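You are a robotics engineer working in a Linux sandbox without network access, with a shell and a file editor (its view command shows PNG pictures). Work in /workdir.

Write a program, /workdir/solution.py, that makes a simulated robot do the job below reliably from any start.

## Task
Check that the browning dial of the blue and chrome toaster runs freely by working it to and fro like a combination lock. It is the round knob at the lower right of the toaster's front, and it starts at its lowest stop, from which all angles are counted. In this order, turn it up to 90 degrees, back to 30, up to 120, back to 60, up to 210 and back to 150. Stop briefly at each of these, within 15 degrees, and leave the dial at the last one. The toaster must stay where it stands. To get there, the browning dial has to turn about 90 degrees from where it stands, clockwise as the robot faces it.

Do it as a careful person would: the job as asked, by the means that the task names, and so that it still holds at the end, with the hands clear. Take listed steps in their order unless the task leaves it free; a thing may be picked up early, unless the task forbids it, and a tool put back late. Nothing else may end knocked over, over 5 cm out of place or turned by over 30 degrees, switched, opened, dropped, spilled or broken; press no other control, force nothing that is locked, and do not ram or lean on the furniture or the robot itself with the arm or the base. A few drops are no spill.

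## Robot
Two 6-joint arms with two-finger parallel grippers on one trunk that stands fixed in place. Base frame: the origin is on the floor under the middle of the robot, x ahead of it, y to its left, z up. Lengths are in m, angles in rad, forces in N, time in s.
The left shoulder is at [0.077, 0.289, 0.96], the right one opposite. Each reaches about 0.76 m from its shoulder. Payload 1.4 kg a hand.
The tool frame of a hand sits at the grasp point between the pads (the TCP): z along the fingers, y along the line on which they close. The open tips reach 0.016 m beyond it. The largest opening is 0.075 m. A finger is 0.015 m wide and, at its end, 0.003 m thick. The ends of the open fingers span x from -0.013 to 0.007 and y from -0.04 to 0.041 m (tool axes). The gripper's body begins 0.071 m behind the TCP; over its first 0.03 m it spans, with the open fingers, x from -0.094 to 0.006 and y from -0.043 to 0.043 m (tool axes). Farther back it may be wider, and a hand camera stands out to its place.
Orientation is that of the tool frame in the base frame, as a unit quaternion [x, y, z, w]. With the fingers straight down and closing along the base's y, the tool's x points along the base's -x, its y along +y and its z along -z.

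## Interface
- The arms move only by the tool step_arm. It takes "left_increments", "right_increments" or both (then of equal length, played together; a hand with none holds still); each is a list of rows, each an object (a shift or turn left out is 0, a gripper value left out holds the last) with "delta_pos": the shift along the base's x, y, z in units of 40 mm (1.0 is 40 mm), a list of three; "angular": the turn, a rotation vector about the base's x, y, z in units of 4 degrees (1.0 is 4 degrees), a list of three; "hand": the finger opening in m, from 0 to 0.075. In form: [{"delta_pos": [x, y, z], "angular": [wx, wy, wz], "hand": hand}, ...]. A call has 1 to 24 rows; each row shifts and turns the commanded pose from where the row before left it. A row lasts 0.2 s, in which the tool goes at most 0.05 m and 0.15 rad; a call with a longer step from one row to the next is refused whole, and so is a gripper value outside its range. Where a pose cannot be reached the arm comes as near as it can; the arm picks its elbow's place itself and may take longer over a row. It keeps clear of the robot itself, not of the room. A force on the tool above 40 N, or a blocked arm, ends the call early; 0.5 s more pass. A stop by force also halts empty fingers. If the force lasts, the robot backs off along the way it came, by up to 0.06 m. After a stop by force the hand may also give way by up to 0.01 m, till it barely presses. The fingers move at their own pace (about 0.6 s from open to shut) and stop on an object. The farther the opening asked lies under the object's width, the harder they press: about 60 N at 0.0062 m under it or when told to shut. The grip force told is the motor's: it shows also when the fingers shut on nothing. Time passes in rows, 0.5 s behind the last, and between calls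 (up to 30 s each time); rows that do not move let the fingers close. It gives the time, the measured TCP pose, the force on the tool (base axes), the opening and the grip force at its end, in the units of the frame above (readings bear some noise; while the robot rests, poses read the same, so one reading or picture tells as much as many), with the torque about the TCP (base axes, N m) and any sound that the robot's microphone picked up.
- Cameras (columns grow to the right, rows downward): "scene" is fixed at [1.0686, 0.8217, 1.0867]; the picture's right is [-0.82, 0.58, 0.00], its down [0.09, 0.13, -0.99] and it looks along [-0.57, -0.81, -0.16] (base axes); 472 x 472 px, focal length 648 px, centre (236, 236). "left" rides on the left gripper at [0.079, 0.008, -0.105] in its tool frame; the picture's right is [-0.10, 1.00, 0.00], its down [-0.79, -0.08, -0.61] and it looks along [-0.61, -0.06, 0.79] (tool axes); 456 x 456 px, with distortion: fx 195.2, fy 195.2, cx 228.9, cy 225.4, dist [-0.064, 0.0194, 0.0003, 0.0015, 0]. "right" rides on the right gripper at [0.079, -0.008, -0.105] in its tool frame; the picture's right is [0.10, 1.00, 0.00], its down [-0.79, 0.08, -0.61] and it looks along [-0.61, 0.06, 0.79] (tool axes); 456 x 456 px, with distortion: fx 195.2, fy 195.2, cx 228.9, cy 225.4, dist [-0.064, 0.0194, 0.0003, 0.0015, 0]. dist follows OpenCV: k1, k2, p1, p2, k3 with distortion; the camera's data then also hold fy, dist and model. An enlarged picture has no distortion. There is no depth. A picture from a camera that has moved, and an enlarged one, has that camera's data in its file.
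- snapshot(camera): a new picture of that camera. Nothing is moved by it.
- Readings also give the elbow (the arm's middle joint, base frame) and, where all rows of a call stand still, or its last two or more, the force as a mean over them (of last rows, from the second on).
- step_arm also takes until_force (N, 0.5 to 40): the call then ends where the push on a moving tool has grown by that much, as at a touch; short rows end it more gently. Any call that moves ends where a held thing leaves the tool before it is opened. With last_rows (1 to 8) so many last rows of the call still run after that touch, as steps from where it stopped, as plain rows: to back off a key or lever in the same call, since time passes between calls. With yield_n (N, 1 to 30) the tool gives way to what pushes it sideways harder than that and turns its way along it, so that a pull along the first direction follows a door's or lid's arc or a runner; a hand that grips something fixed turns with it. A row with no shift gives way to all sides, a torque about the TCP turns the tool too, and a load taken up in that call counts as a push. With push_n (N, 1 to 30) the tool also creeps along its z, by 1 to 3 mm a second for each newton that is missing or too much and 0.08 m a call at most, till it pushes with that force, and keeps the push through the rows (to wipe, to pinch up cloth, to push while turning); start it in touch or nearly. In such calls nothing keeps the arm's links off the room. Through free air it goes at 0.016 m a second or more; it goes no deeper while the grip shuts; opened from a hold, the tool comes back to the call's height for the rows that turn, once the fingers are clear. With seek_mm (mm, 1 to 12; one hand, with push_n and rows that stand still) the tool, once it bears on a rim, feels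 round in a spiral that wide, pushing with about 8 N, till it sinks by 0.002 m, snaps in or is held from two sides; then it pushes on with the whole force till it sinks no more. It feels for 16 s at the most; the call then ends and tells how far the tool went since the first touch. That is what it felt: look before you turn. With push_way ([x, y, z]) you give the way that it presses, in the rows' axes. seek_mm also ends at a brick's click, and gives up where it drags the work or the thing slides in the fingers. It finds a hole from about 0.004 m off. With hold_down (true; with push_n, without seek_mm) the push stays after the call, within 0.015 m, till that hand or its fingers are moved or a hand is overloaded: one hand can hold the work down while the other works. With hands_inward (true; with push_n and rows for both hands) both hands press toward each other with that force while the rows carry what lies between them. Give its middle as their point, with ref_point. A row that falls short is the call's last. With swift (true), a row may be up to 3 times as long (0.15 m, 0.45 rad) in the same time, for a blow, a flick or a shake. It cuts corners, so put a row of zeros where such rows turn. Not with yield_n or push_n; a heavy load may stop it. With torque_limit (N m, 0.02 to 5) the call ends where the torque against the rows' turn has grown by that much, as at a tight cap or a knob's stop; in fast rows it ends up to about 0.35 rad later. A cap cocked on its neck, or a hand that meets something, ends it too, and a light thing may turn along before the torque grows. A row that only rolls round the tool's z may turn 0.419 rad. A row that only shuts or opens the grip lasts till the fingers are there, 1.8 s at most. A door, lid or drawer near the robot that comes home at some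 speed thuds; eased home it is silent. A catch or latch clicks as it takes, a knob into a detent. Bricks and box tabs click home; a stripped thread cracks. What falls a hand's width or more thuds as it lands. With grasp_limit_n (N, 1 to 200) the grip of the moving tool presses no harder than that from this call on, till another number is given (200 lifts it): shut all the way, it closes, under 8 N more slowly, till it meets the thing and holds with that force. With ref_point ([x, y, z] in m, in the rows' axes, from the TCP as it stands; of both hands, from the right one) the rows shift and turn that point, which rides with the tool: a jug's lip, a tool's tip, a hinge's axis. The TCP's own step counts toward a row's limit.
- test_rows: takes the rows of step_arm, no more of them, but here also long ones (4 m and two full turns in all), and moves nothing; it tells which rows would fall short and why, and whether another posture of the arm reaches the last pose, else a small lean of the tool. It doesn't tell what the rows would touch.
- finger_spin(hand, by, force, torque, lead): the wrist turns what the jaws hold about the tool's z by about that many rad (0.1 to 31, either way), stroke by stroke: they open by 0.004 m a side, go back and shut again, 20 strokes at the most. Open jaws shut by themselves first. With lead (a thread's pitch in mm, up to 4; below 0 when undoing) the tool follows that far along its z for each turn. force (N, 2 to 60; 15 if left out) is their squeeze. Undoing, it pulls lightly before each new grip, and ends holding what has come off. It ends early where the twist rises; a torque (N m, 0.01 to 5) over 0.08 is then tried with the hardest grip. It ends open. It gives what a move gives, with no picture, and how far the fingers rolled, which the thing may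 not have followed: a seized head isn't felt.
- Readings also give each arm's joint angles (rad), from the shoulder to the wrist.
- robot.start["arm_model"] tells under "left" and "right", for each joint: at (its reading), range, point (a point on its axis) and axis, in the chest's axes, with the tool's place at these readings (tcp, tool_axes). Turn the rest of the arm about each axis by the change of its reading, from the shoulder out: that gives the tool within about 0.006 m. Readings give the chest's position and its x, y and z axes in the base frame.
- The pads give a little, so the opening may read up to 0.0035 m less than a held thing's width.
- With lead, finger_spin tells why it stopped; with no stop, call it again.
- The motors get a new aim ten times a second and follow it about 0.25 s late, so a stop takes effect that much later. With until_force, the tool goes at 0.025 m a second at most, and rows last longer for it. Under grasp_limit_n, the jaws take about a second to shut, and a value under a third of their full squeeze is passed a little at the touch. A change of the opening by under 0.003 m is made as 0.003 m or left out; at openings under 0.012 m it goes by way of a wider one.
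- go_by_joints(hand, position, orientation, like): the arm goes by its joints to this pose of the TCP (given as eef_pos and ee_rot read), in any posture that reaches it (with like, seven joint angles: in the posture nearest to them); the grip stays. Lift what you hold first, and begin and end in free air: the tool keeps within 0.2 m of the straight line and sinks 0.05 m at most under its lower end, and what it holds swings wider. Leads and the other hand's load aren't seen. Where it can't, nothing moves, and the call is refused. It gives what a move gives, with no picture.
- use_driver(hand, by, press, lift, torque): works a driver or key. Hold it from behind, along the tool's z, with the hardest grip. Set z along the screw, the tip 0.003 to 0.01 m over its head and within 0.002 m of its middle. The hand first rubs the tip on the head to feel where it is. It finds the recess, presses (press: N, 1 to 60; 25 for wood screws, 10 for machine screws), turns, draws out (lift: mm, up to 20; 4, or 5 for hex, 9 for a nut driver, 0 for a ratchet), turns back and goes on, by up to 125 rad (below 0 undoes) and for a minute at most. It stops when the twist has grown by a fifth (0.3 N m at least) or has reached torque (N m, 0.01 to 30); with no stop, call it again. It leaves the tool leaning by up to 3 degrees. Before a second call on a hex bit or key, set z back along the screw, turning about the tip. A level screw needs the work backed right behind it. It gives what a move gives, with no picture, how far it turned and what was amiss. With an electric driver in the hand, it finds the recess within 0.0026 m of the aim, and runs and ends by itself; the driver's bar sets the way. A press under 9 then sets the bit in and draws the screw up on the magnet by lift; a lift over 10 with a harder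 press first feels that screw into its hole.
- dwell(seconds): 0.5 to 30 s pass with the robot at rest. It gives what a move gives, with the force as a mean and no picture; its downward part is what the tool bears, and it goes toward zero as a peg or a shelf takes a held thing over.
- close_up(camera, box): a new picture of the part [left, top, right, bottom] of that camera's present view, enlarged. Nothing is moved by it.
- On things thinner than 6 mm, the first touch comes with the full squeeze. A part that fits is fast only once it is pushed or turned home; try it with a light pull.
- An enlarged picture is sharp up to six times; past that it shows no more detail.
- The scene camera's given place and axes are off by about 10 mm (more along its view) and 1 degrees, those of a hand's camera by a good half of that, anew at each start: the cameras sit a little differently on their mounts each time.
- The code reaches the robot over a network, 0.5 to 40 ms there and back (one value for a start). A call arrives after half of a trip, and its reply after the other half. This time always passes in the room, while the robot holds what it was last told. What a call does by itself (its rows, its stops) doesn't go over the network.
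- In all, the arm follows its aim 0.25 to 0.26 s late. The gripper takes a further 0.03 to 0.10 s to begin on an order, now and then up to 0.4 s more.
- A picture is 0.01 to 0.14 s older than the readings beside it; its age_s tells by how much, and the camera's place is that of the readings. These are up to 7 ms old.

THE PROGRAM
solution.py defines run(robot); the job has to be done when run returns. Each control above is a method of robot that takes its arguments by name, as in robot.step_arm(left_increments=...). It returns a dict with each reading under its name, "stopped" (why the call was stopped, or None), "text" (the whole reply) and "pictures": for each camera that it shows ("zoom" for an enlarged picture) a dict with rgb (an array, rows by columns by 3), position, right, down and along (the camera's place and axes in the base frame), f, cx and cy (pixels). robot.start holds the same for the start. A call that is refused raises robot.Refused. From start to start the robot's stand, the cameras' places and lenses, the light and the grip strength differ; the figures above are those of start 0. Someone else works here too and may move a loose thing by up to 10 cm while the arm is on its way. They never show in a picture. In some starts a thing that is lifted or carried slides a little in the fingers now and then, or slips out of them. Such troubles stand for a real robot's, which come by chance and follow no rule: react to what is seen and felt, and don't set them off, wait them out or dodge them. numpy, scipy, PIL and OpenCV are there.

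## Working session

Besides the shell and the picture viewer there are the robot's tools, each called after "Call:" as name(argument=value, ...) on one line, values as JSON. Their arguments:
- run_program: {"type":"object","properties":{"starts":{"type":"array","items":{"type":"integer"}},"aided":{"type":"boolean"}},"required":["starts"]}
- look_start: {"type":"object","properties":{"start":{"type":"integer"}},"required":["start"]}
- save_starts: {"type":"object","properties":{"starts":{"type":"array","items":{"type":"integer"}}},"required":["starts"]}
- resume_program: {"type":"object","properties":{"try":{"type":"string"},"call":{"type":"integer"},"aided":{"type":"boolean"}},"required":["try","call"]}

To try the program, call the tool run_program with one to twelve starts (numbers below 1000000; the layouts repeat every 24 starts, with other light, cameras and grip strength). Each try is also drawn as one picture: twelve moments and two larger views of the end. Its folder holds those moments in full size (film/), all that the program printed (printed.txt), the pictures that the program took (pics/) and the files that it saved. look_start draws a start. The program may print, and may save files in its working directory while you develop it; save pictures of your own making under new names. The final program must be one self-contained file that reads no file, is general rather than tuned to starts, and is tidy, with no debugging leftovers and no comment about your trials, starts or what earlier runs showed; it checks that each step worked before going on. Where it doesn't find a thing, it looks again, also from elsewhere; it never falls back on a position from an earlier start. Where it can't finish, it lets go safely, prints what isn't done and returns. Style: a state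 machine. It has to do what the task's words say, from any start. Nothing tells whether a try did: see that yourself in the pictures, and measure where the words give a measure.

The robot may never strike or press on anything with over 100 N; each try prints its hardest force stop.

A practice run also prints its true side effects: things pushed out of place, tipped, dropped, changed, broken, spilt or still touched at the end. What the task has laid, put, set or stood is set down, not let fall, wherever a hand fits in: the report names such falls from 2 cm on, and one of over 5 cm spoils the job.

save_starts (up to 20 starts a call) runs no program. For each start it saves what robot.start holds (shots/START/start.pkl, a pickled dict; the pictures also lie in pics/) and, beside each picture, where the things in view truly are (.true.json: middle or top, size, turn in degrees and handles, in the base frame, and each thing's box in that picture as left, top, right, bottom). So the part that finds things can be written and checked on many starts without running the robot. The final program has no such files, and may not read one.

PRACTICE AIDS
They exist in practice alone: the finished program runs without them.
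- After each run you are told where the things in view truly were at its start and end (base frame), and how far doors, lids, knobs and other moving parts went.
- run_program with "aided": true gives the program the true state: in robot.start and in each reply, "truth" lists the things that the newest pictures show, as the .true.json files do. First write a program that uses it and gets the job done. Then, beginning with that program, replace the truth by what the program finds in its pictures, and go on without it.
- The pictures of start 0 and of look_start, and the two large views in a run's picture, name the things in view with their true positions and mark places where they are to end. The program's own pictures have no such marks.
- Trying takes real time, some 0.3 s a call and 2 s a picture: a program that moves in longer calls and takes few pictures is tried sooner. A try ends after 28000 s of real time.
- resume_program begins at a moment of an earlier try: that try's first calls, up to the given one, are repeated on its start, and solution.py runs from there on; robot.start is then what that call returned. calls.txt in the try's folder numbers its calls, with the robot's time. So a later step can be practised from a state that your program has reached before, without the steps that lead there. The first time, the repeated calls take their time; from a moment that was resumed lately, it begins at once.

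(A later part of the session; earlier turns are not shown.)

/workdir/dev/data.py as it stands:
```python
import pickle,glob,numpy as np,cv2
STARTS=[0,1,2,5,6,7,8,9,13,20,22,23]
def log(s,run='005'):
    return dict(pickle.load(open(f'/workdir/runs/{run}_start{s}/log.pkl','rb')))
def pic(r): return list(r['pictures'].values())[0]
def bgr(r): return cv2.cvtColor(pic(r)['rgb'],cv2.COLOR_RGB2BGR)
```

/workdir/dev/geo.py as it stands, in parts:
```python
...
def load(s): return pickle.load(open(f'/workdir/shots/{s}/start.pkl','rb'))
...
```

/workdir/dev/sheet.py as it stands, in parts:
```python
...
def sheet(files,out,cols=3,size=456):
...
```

View /workdir/dev/a.png

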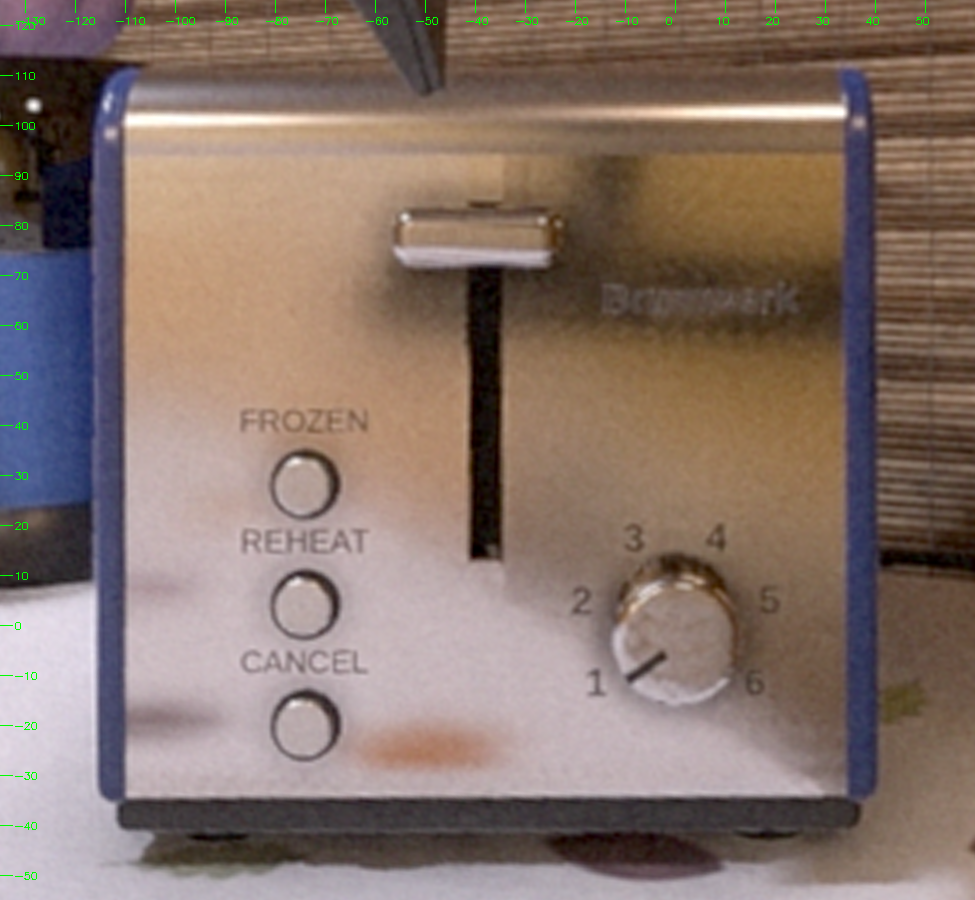

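```bash
cd /workdir && cat > dev/vis.py <<'E'
import cv2
import numpy as np
from scipy.spatial.transform import Rotation

UP = np.array([0.0, 0.0, 1.0])
DARK, BLUE = 0, 1


def unit(v):
    return v / np.linalg.norm(v, axis=-1, keepdims=True)


def pose(rotation=np.eye(3), shift=(0.0, 0.0, 0.0)):
    t = np.eye(4)
    t[:3, :3], t[:3, 3] = rotation, shift
    return t


def turn(axes, *degrees):
    return pose(Rotation.from_euler(axes, np.squeeze(degrees), degrees=True).as_matrix())


def slide(*shift):
    return pose(shift=np.ravel(shift))


def twist(x):
    return pose(Rotation.from_rotvec(x[3:]).as_matrix(), x[:3])


def untwist(t):
    return np.r_[t[:3, 3], Rotation.from_matrix(t[:3, :3]).as_rotvec()]


def carry(t, points):
    return np.asarray(points) @ t[:3, :3].T + t[:3, 3]


inv = np.linalg.inv


class Edges:
    """Short pieces of outline: middle, direction, the way to the marked side, and its tint."""

    def __init__(self):
        self.points, self.along, self.inward = np.empty((3, 0, 3))
        self.tint = np.empty(0, int)
        self.part = np.empty(0, int)

    def add(self, points, along, inward, tint):
        n = len(points)
        self.points = np.r_[self.points, points]
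        self.along = np.r_[self.along, np.broadcast_to(along, (n, 3))]
        self.inward = np.r_[self.inward, np.broadcast_to(inward, (n, 3))]
        self.tint = np.r_[self.tint, np.full(n, tint)]
        self.part = np.r_[self.part, np.full(n, self.part.max(initial=-1) + 1)]

    def line(self, start, end, inward, tint=DARK, pitch=0.003, count=None):
        start, end = np.array(start), np.array(end)
        count = count or max(2, round(np.linalg.norm(end - start) / pitch) + 1)
        self.add(np.linspace(start, end, count), unit(end - start), inward, tint)

    def ring(self, middle, radius, count=14):
        a = np.linspace(0, 2 * np.pi, count, endpoint=False)
        out = np.c_[np.cos(a), np.sin(a), 0 * a]
        self.add(middle + radius * out, np.cross(UP, out), -out, DARK)


class Picture:
    def __init__(self, data):
        self.f, self.centre = data["f"], np.array([data["cx"], data["cy"]])
        rgb = cv2.GaussianBlur(np.asarray(data["rgb"], np.float32), (0, 0), 0.8)
        self.grey = rgb.mean(axis=2)
        blue = rgb[..., 2] - 0.7 * (rgb[..., 0] + rgb[..., 1])
        self.layers = np.dstack([-self.grey, blue, self.grey + 0.15 * self.grey.mean() + 2])
        self.hidden = np.zeros(self.grey.shape, np.uint8)

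    def project(self, points):
        return points[..., :2] / np.maximum(points[..., 2:], 1e-3) * self.f + self.centre

    def sample(self, layer, pixels, outside=cv2.BORDER_REPLICATE):
        at = np.asarray(pixels, np.float32).reshape(len(pixels), -1, 2)
        values = cv2.remap(layer, at, None, cv2.INTER_LINEAR, borderMode=outside)
        return values.reshape(pixels.shape[:-1] + layer.shape[2:])

    def shows(self, pixels):
        return self.sample(1 - self.hidden, pixels, cv2.BORDER_CONSTANT) > 0

    def find_edges(self, edges, place, reach):
        at = self.project(carry(place, edges.points))
        along = self.project(carry(place, edges.points + 0.001 * edges.along)) - at
        inward = self.project(carry(place, edges.points + 0.001 * edges.inward)) - at
        normal = unit(along[:, ::-1] * [1, -1])
        normal *= np.sign(np.sum(normal * inward, axis=1, keepdims=True))
        steps = np.arange(-reach - 1, reach + 2)
        grid = (at[:, None, None] + normal[:, None, None] * steps[:, None, None]
                + along[:, None, None] * np.linspace(-1, 1, 5)[:, None])
        values = self.sample(self.layers, grid).mean(axis=2)
        rows = np.arange(len(at))
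        slope = np.gradient(values[rows, :, edges.tint], axis=1) / values[..., 2].mean(axis=1, keepdims=True)
        peak = np.argmax(slope[:, 1:-1] * np.exp(-0.5 * (steps[1:-1] / reach) ** 2), axis=1) + 1
        before, top, after = (slope[rows, peak + k] for k in (-1, 0, 1))
        offset = steps[peak] + np.clip(0.5 * (after - before) / np.maximum(2 * top - before - after, 1e-6), -1, 1)
        return at + normal * offset[:, None], normal, np.clip(top / 0.1, 0, 1), self.shows(at)


def fit_pose(views, guess, spread, reaches=(8, 5, 3, 3)):
    x = np.zeros(6)
    for reach in reaches:
        found = [p.find_edges(e, guess @ twist(x), reach) for p, e in views]
        strength, seen = (np.concatenate([f[k] for f in found]) for k in (2, 3))

        def misses(x):
            return np.concatenate([np.sum((p.project(carry(guess @ twist(x), e.points)) - f[0]) * f[1], axis=1)
                                   for (p, e), f in zip(views, found)])

        for _ in range(5):
            miss = misses(x)
            jac = np.column_stack([(misses(x + d) - miss) / 1e-5 for d in 1e-5 * np.eye(6)])
            weight = seen * strength / (1 + (miss / (0.25 * reach)) ** 2) ** 2
            info = jac.T @ (weight[:, None] * jac) + np.diag(spread ** -2.0)
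            x = x - np.linalg.solve(info, jac.T @ (weight * miss) + x / spread ** 2)
    support = np.sum(seen * strength * (np.abs(misses(x)) < 1.0)) / max(seen.sum(), 40)
    return guess @ twist(x), support, np.sqrt(np.diag(inv(info)))


def search_panel(picture, edges, planes, span, cell=0.0015):
    low = edges.points[:, :2].min(axis=0)
    cells = np.round((edges.points[:, :2] - low) / cell).astype(int)
    stencil = np.zeros((*(cells.max(axis=0) + 1)[::-1], 3), np.float32)
    votes = np.c_[edges.inward[:, :2] * (edges.tint == DARK)[:, None], edges.inward[:, 0] * (edges.tint == BLUE)]
    np.add.at(stencil, (cells[:, 1], cells[:, 0]), votes / len(cells))
    margin = np.round(np.array(span) / cell).astype(int)
    size = tuple(int(n) for n in cells.max(axis=0) + 1 + 2 * margin)
    corner = low - margin * cell
    lens = np.array([[picture.f, 0, picture.centre[0]], [0, picture.f, picture.centre[1]], [0, 0, 1]])
    layers = np.dstack([picture.layers, 1 - picture.hidden]).astype(np.float32)
    hits = []
    for plane in planes:
        warp = lens @ plane[:3, [0, 1, 3]] @ np.array([[cell, 0, corner[0]], [0, cell, corner[1]], [0, 0, 1]])
        flat = cv2.warpPerspective(layers, warp, size, flags=cv2.INTER_LINEAR | cv2.WARP_INVERSE_MAP)
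        dark, blue, light, shown = cv2.split(cv2.GaussianBlur(flat, (0, 0), 1.0))
        gain = (shown > 0.95) / (0.6 * light + 1e-3)
        slopes = [cv2.Sobel(layer, -1, dx, 1 - dx) * gain / 2 for layer, dx in ((dark, 1), (dark, 0), (blue, 1))]
        scores = cv2.matchTemplate(np.tanh(np.dstack(slopes)).astype(np.float32), stencil, cv2.TM_CCORR)
        _, score, _, spot = cv2.minMaxLoc(scores)
        hits.append((score, plane @ slide(*(spot - margin) * cell, 0)))
    return sorted(hits, key=lambda hit: -hit[0])
E
cat > dev/t3.py <<'E'
import sys;sys.path.insert(0,'dev')
from data import *
from vis import *
import time,pickle
np.set_printoptions(precision=4,suppress=True,linewidth=150)
M0=np.array([.0723,-.0345,.0033,.0131,.007,.001,-.038,0,0,0,0.004,.024])
def panel(m=M0):
    h,v0,sw,sv,rb,wb,um,wt,wp,taper,vb,db=m
    e=Edges()
    for s in (-1,1):
        e.line((um+s*h,-.03,wt),(um+s*(h+taper),.09,wt),(s,0,0),BLUE,count=41)
        e.line((um+s*sw,.016,0),(um+s*sw,.064,0),(-s,0,0),count=17)
    e.line((um-.0015,sv,0),(um+.0015,sv,0),(0,1,0),count=3)
    e.line((um-.068,v0,wp),(um+.068,v0,wp),(0,-1,0),count=46)
    for k in (-1,0,1): e.ring((-.0739,vb+k*db,wb),rb)
    return e
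a=np.array([.9397,-.342,0]);Rw=np.c_[np.cross(a,UP),UP,-a]
def campose(p): return pose(np.c_[p['right'],p['down'],p['along']],p['position'])
def draw(r,T,e,sc=1):
    im=bgr(r).astype('f4');im=np.clip(im*(90/im.mean()),0,255).astype('u1');P=Picture(pic(r))
    im=cv2.resize(im,None,fx=sc,fy=sc,interpolation=cv2.INTER_CUBIC)
    for q in P.project(carry(T,e.points)): cv2.circle(im,tuple(((q+.5)*sc-.5).round().astype(int).tolist()),1,(0,255,0),-1)
    return im
if __name__=='__main__':
  e=panel();out={};ims=[]
  for s in STARTS:
    l=log(s);W=pose(Rw,l['truth']+a*.0075);line=f'{s}:'
    for k in ('surveyz','mid','work-50','work-90','work45','work90'):
        P=Picture(pic(l[k]));G=inv(campose(pic(l[k])))@W;t=time.time()
        d=abs(G[:3,2]@G[:3,3])
        planes=[G@slide(0,0,dd*d)@turn('z',r) for dd in (-.08,-.04,0,.04,.08) for r in (-4,0,4)]
        hits=search_panel(P,e,planes,(.06,.06))
        fits=[fit_pose([(P,e)],h[1],np.array([.01]*3+[.08]*3)) for h in hits[:3]]
        T,sup,sd=max(fits,key=lambda f:f[1]);out[s,k]=T,sup
        line+=f' {k} {hits[0][0]:.2f}/{sup:.2f}'
        if s in (0,6,23): ims.append(draw(l[k],T,e))
    print(line,round(time.time()-t,2))
  pickle.dump(out,open('dev/poses.pkl','wb'))
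  from sheet import sheet
  sheet(ims,'dev/a.png',6,300)
E
python3 dev/t3.py
```

```text
0: surveyz 0.74/0.94 mid 0.71/0.89 work-50 0.64/0.71 work-90 0.55/0.63 work45 0.45/0.81 work90 0.51/0.85 0.22
1: surveyz 0.78/0.96 mid 0.82/0.99 work-50 0.64/0.73 work-90 0.66/0.73 work45 0.39/0.92 work90 0.50/0.93 0.21
2: surveyz 0.79/0.96 mid 0.79/0.97 work-50 0.61/0.65 work-90 0.52/0.62 work45 0.31/0.74 work90 0.48/0.84 0.24
5: surveyz 0.79/0.98 mid 0.84/1.00 work-50 0.74/0.84 work-90 0.69/0.74 work45 0.44/0.91 work90 0.60/0.93 0.23
6: surveyz 0.76/0.97 mid 0.77/0.94 work-50 0.70/0.78 work-90 0.59/0.69 work45 0.41/0.64 work90 0.52/0.90 0.27
7: surveyz 0.80/0.95 mid 0.65/0.99 work-50 0.65/0.90 work-90 0.65/0.67 work45 0.25/0.79 work90 0.41/0.93 0.24
8: surveyz 0.75/0.97 mid 0.82/0.99 work-50 0.61/0.81 work-90 0.53/0.70 work45 0.40/0.90 work90 0.54/0.93 0.23
9: surveyz 0.73/0.97 mid 0.74/0.95 work-50 0.68/0.77 work-90 0.62/0.71 work45 0.43/0.89 work90 0.58/0.90 0.19
13: surveyz 0.70/0.92 mid 0.84/0.99 work-50 0.80/0.87 work-90 0.71/0.72 work45 0.40/0.94 work90 0.53/1.00 0.19
20: surveyz 0.76/0.96 mid 0.78/0.98 work-50 0.51/0.73 work-90 0.60/0.74 work45 0.46/0.89 work90 0.62/0.92 0.2
22: surveyz 0.74/0.95 mid 0.83/0.96 work-50 0.67/0.74 work-90 0.60/0.69 work45 0.44/0.90 work90 0.62/0.98 0.25
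23: surveyz 0.76/0.96 mid 0.78/0.95 work-50 0.63/0.75 work-90 0.56/0.69 work45 0.42/0.84 work90 0.59/0.93 0.2
```

View /workdir/dev/a.png

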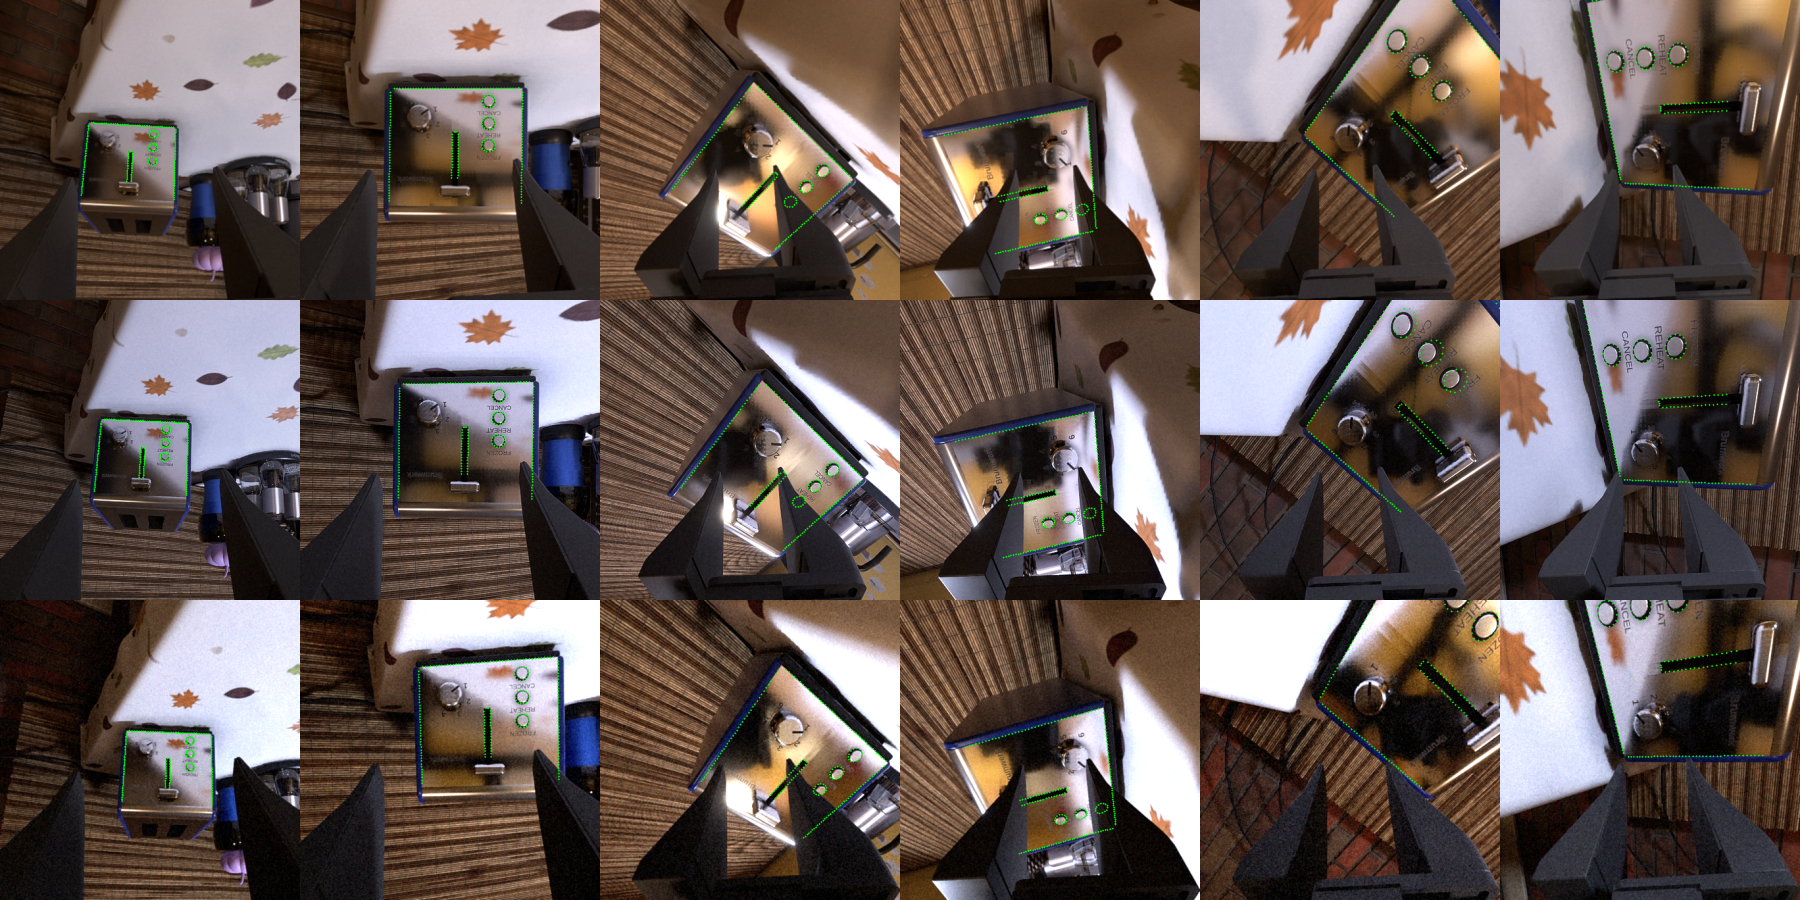

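```bash
cd /workdir && cat > dev/t4.py <<'E'
import sys;sys.path.insert(0,'dev')
from t3 import *
poses=pickle.load(open('dev/poses.pkl','rb'))
keys=[k for k in poses if k[1]!='surveyz' and poses[k][1]>0.65]
L={s:log(s) for s in STARTS};PP={k:Picture(pic(L[k[0]][k[1]])) for k in keys};T={k:poses[k][0] for k in keys}
m=M0.copy()
for it in range(6):
    e=panel(m);es=[panel(m+d) for d in 1e-5*np.eye(len(m))]
    H=np.eye(len(m))*1e4;g=np.zeros(len(m));H[11,11]=1e12;H[6,6]=1e12;H[10,10]=1e12;res=[]
    for k in keys:
        P=PP[k];T[k],sup,_=fit_pose([(P,e)],T[k],np.array([.01]*3+[.08]*3),(4,3))
        q,n,st,seen=P.find_edges(e,T[k],3)
        f=lambda T_,e_:np.sum((P.project(carry(T_,e_.points))-q)*n,1)
        r=f(T[k],e);Jp=np.column_stack([(f(T[k]@twist(d),e)-r)/1e-5 for d in 1e-5*np.eye(6)]);Jm=np.column_stack([(f(T[k],e2)-r)/1e-5 for e2 in es])
        w=seen*st/(1+(r/.75)**2)**2;A=Jp.T@(w[:,None]*Jp)+np.eye(6);B=Jp.T@(w[:,None]*Jm)
        H+=Jm.T@(w[:,None]*Jm)-B.T@np.linalg.solve(A,B);g+=Jm.T@(w*r)-B.T@np.linalg.solve(A,Jp.T@(w*r));res.append(np.sqrt((w*r*r).sum()/w.sum()))
    m=m-np.linalg.solve(H,g)
    print(m*1000,np.mean(res))
pickle.dump((m,T),open('dev/ba.pkl','wb'))
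# rectify knob region at two planes, averaged over the pictures of one kind
rows=[]
for wv in (0,.015):
  ims=[]
  for kind in ('mid','work-50','work-90','work45','work90'):
    acc=[]
    for k in keys:
        if k[1]!=kind or k[0]==2: continue
        U,V=np.meshgrid(np.arange(-.027,.027,.00015),np.arange(.027,-.027,-.00015))
        q=PP[k].project(carry(T[k],np.dstack([U,V,0*U+wv]))).astype('f4')
        im=cv2.remap(bgr(L[k[0]][k[1]]),q,None,cv2.INTER_CUBIC).astype('f4');acc.append(im*100/im.mean())
    im=np.clip(np.mean(acc,0),0,255).astype('u1')
    for r_ in ((.0195,) if wv==0 else (.013,)):
        for t in range(0,360,10): cv2.circle(im,(int(round(180+r_/.00015*np.sin(np.radians(t+5)))),int(round(180-r_/.00015*np.cos(np.radians(t+5))))),1,(0,255,0),-1)
    cv2.drawMarker(im,(180,180),(0,255,0),cv2.MARKER_CROSS,7);ims.append(im)
  rows.append(np.hstack(ims))
cv2.imwrite('dev/a.png',np.vstack(rows))
E
python3 dev/t4.py
```

```text
[ 71.9321 -34.5742   3.389   12.8802   7.1294   0.5541 -38.       0.0003  -0.2919  -0.1621   4.      24.    ] 0.21799577932947023
[ 71.7754 -34.6036   3.4198  12.786    7.1821   0.3144 -38.       0.0158  -0.4658  -0.2145   4.      24.    ] 0.18846625698130468
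[ 71.7163 -34.6152   3.4306  12.7534   7.2077   0.2139 -38.       0.0202  -0.5616  -0.2366   4.      24.    ] 0.17908224078812982
[ 71.6951 -34.6225   3.4343  12.743    7.2199   0.1772 -38.       0.0182  -0.6171  -0.2439   4.      24.    ] 0.1774754462092814
[ 71.6866 -34.6262   3.4356  12.7409   7.2261   0.1639 -38.       0.017   -0.6491  -0.2456   4.      24.    ] 0.17732471195278768
[ 71.6836 -34.6287   3.436   12.7404   7.2293   0.1603 -38.       0.0156  -0.6657  -0.2459   4.      24.    ] 0.17735134124579438
```

View /workdir/dev/a.png

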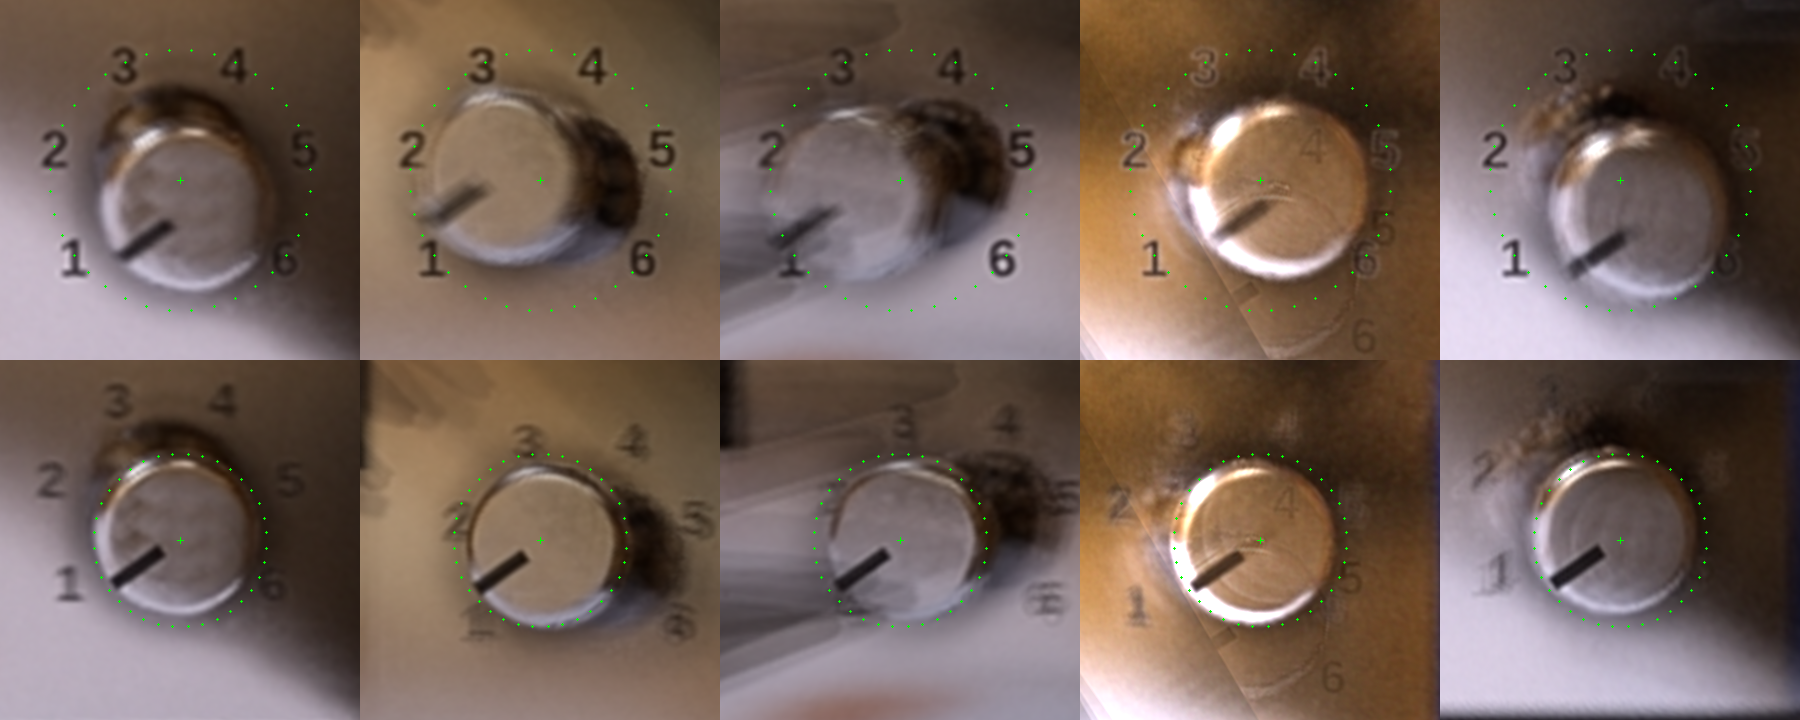

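```bash
cd /workdir && python3 -c "
import sys;sys.path.insert(0,'dev')
from data import *
l=log(8);ims=[]
for k in ('fing75','fing20'):
    im=bgr(l[k]).astype('f4');im=(255*(im/255)**0.55).astype('u1')
    im=cv2.resize(im[60:400],None,fx=2,fy=2,interpolation=cv2.INTER_CUBIC)
    for k_ in range(0,456,20):
        cv2.putText(im,str(k_),(k_*2,12),0,0.35,(255,0,0));cv2.line(im,(k_*2,14),(k_*2,22),(255,0,0))
        cv2.putText(im,str(60+k_),(0,k_*2),0,0.35,(255,0,0));cv2.line(im,(14,k_*2),(30,k_*2),(255,0,0))
    ims.append(im);p=pic(l[k]);print(p['f'],p['cx'],p['cy'],l[k]['left_width'])
cv2.imwrite('dev/a.png',np.hstack(ims))
"
```

```text
Traceback (most recent call last):
  File "<string>", line 11, in <module>
    ims.append(im);p=pic(l[k]);print(p['f'],p['cx'],p['cy'],l[k]['left_width'])
                                                            ~~~~^^^^^^^^^^^^^^
KeyError: 'left_width'
```

View /workdir/dev/a.png

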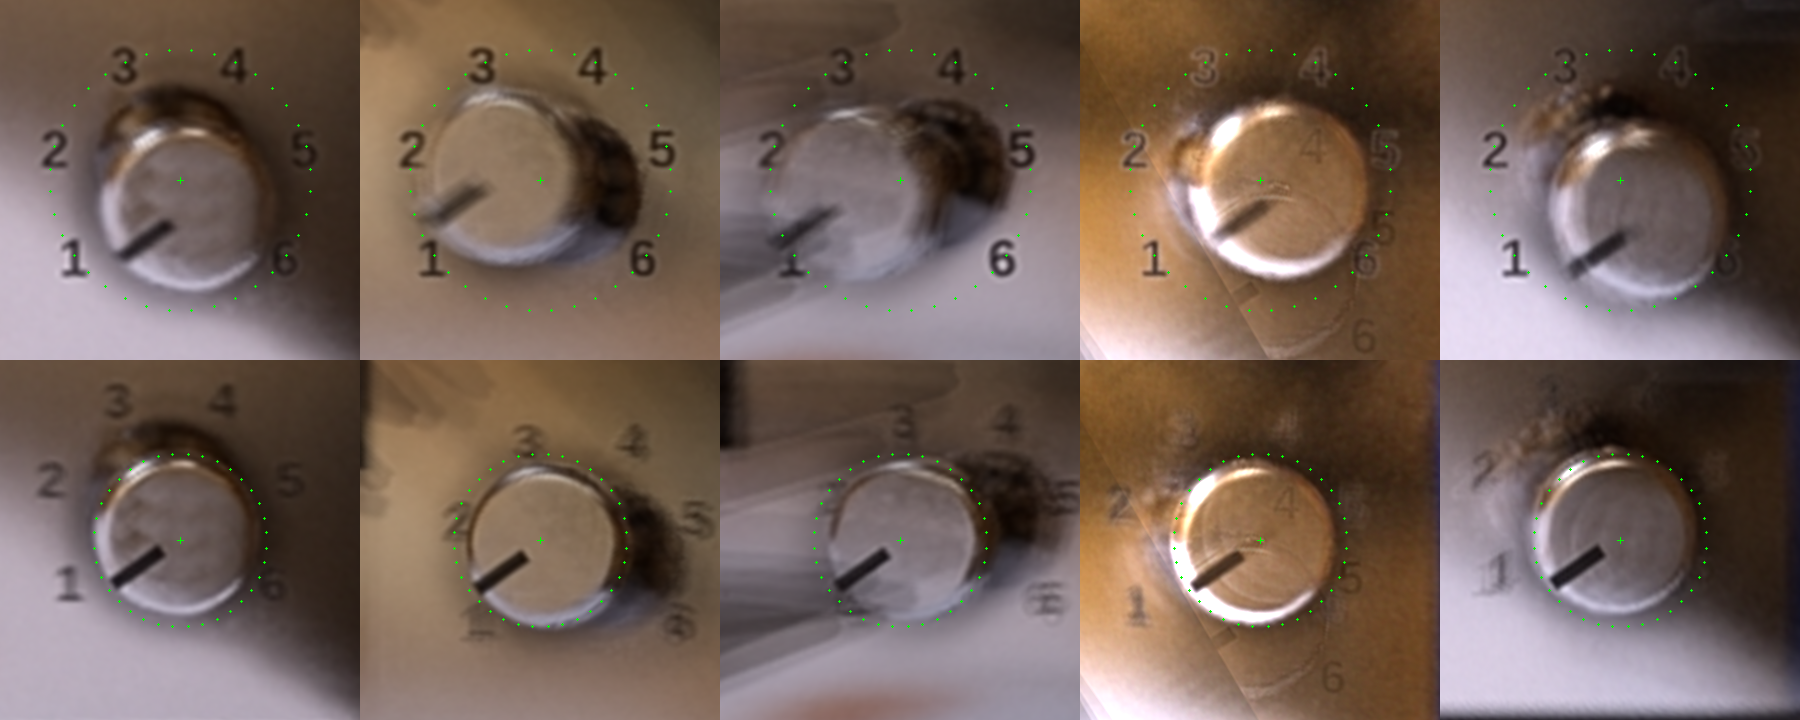

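```bash
cd /workdir && python3 -c "
import sys;sys.path.insert(0,'dev')
from data import *
l=log(8);ims=[];print(l['fing75'].keys(),l['fing75']['text'][:300])
for k in ('fing75','fing20'):
    im=bgr(l[k]).astype('f4');im=(255*(im/255)**0.55).astype('u1')
    im=cv2.resize(im[60:400],None,fx=2,fy=2,interpolation=cv2.INTER_CUBIC)
    for k_ in range(0,456,20):
        cv2.putText(im,str(k_),(k_*2,12),0,0.35,(255,0,0));cv2.line(im,(k_*2,14),(k_*2,22),(255,0,0))
        cv2.putText(im,str(60+k_),(0,k_*2),0,0.35,(255,0,0));cv2.line(im,(14,k_*2),(30,k_*2),(255,0,0))
    ims.append(im);p=pic(l[k]);print(p['f'],p['cx'],p['cy'])
cv2.imwrite('dev/c.png',np.hstack(ims))
"
```

```text
dict_keys(['stopped', 'text', '1.99 times; it has an f, cx and cy of its own', 'pictures']) 1.99 times; it has an f, cx and cy of its own
388.3 230.7 175.9
388.3 230.7 175.9
```

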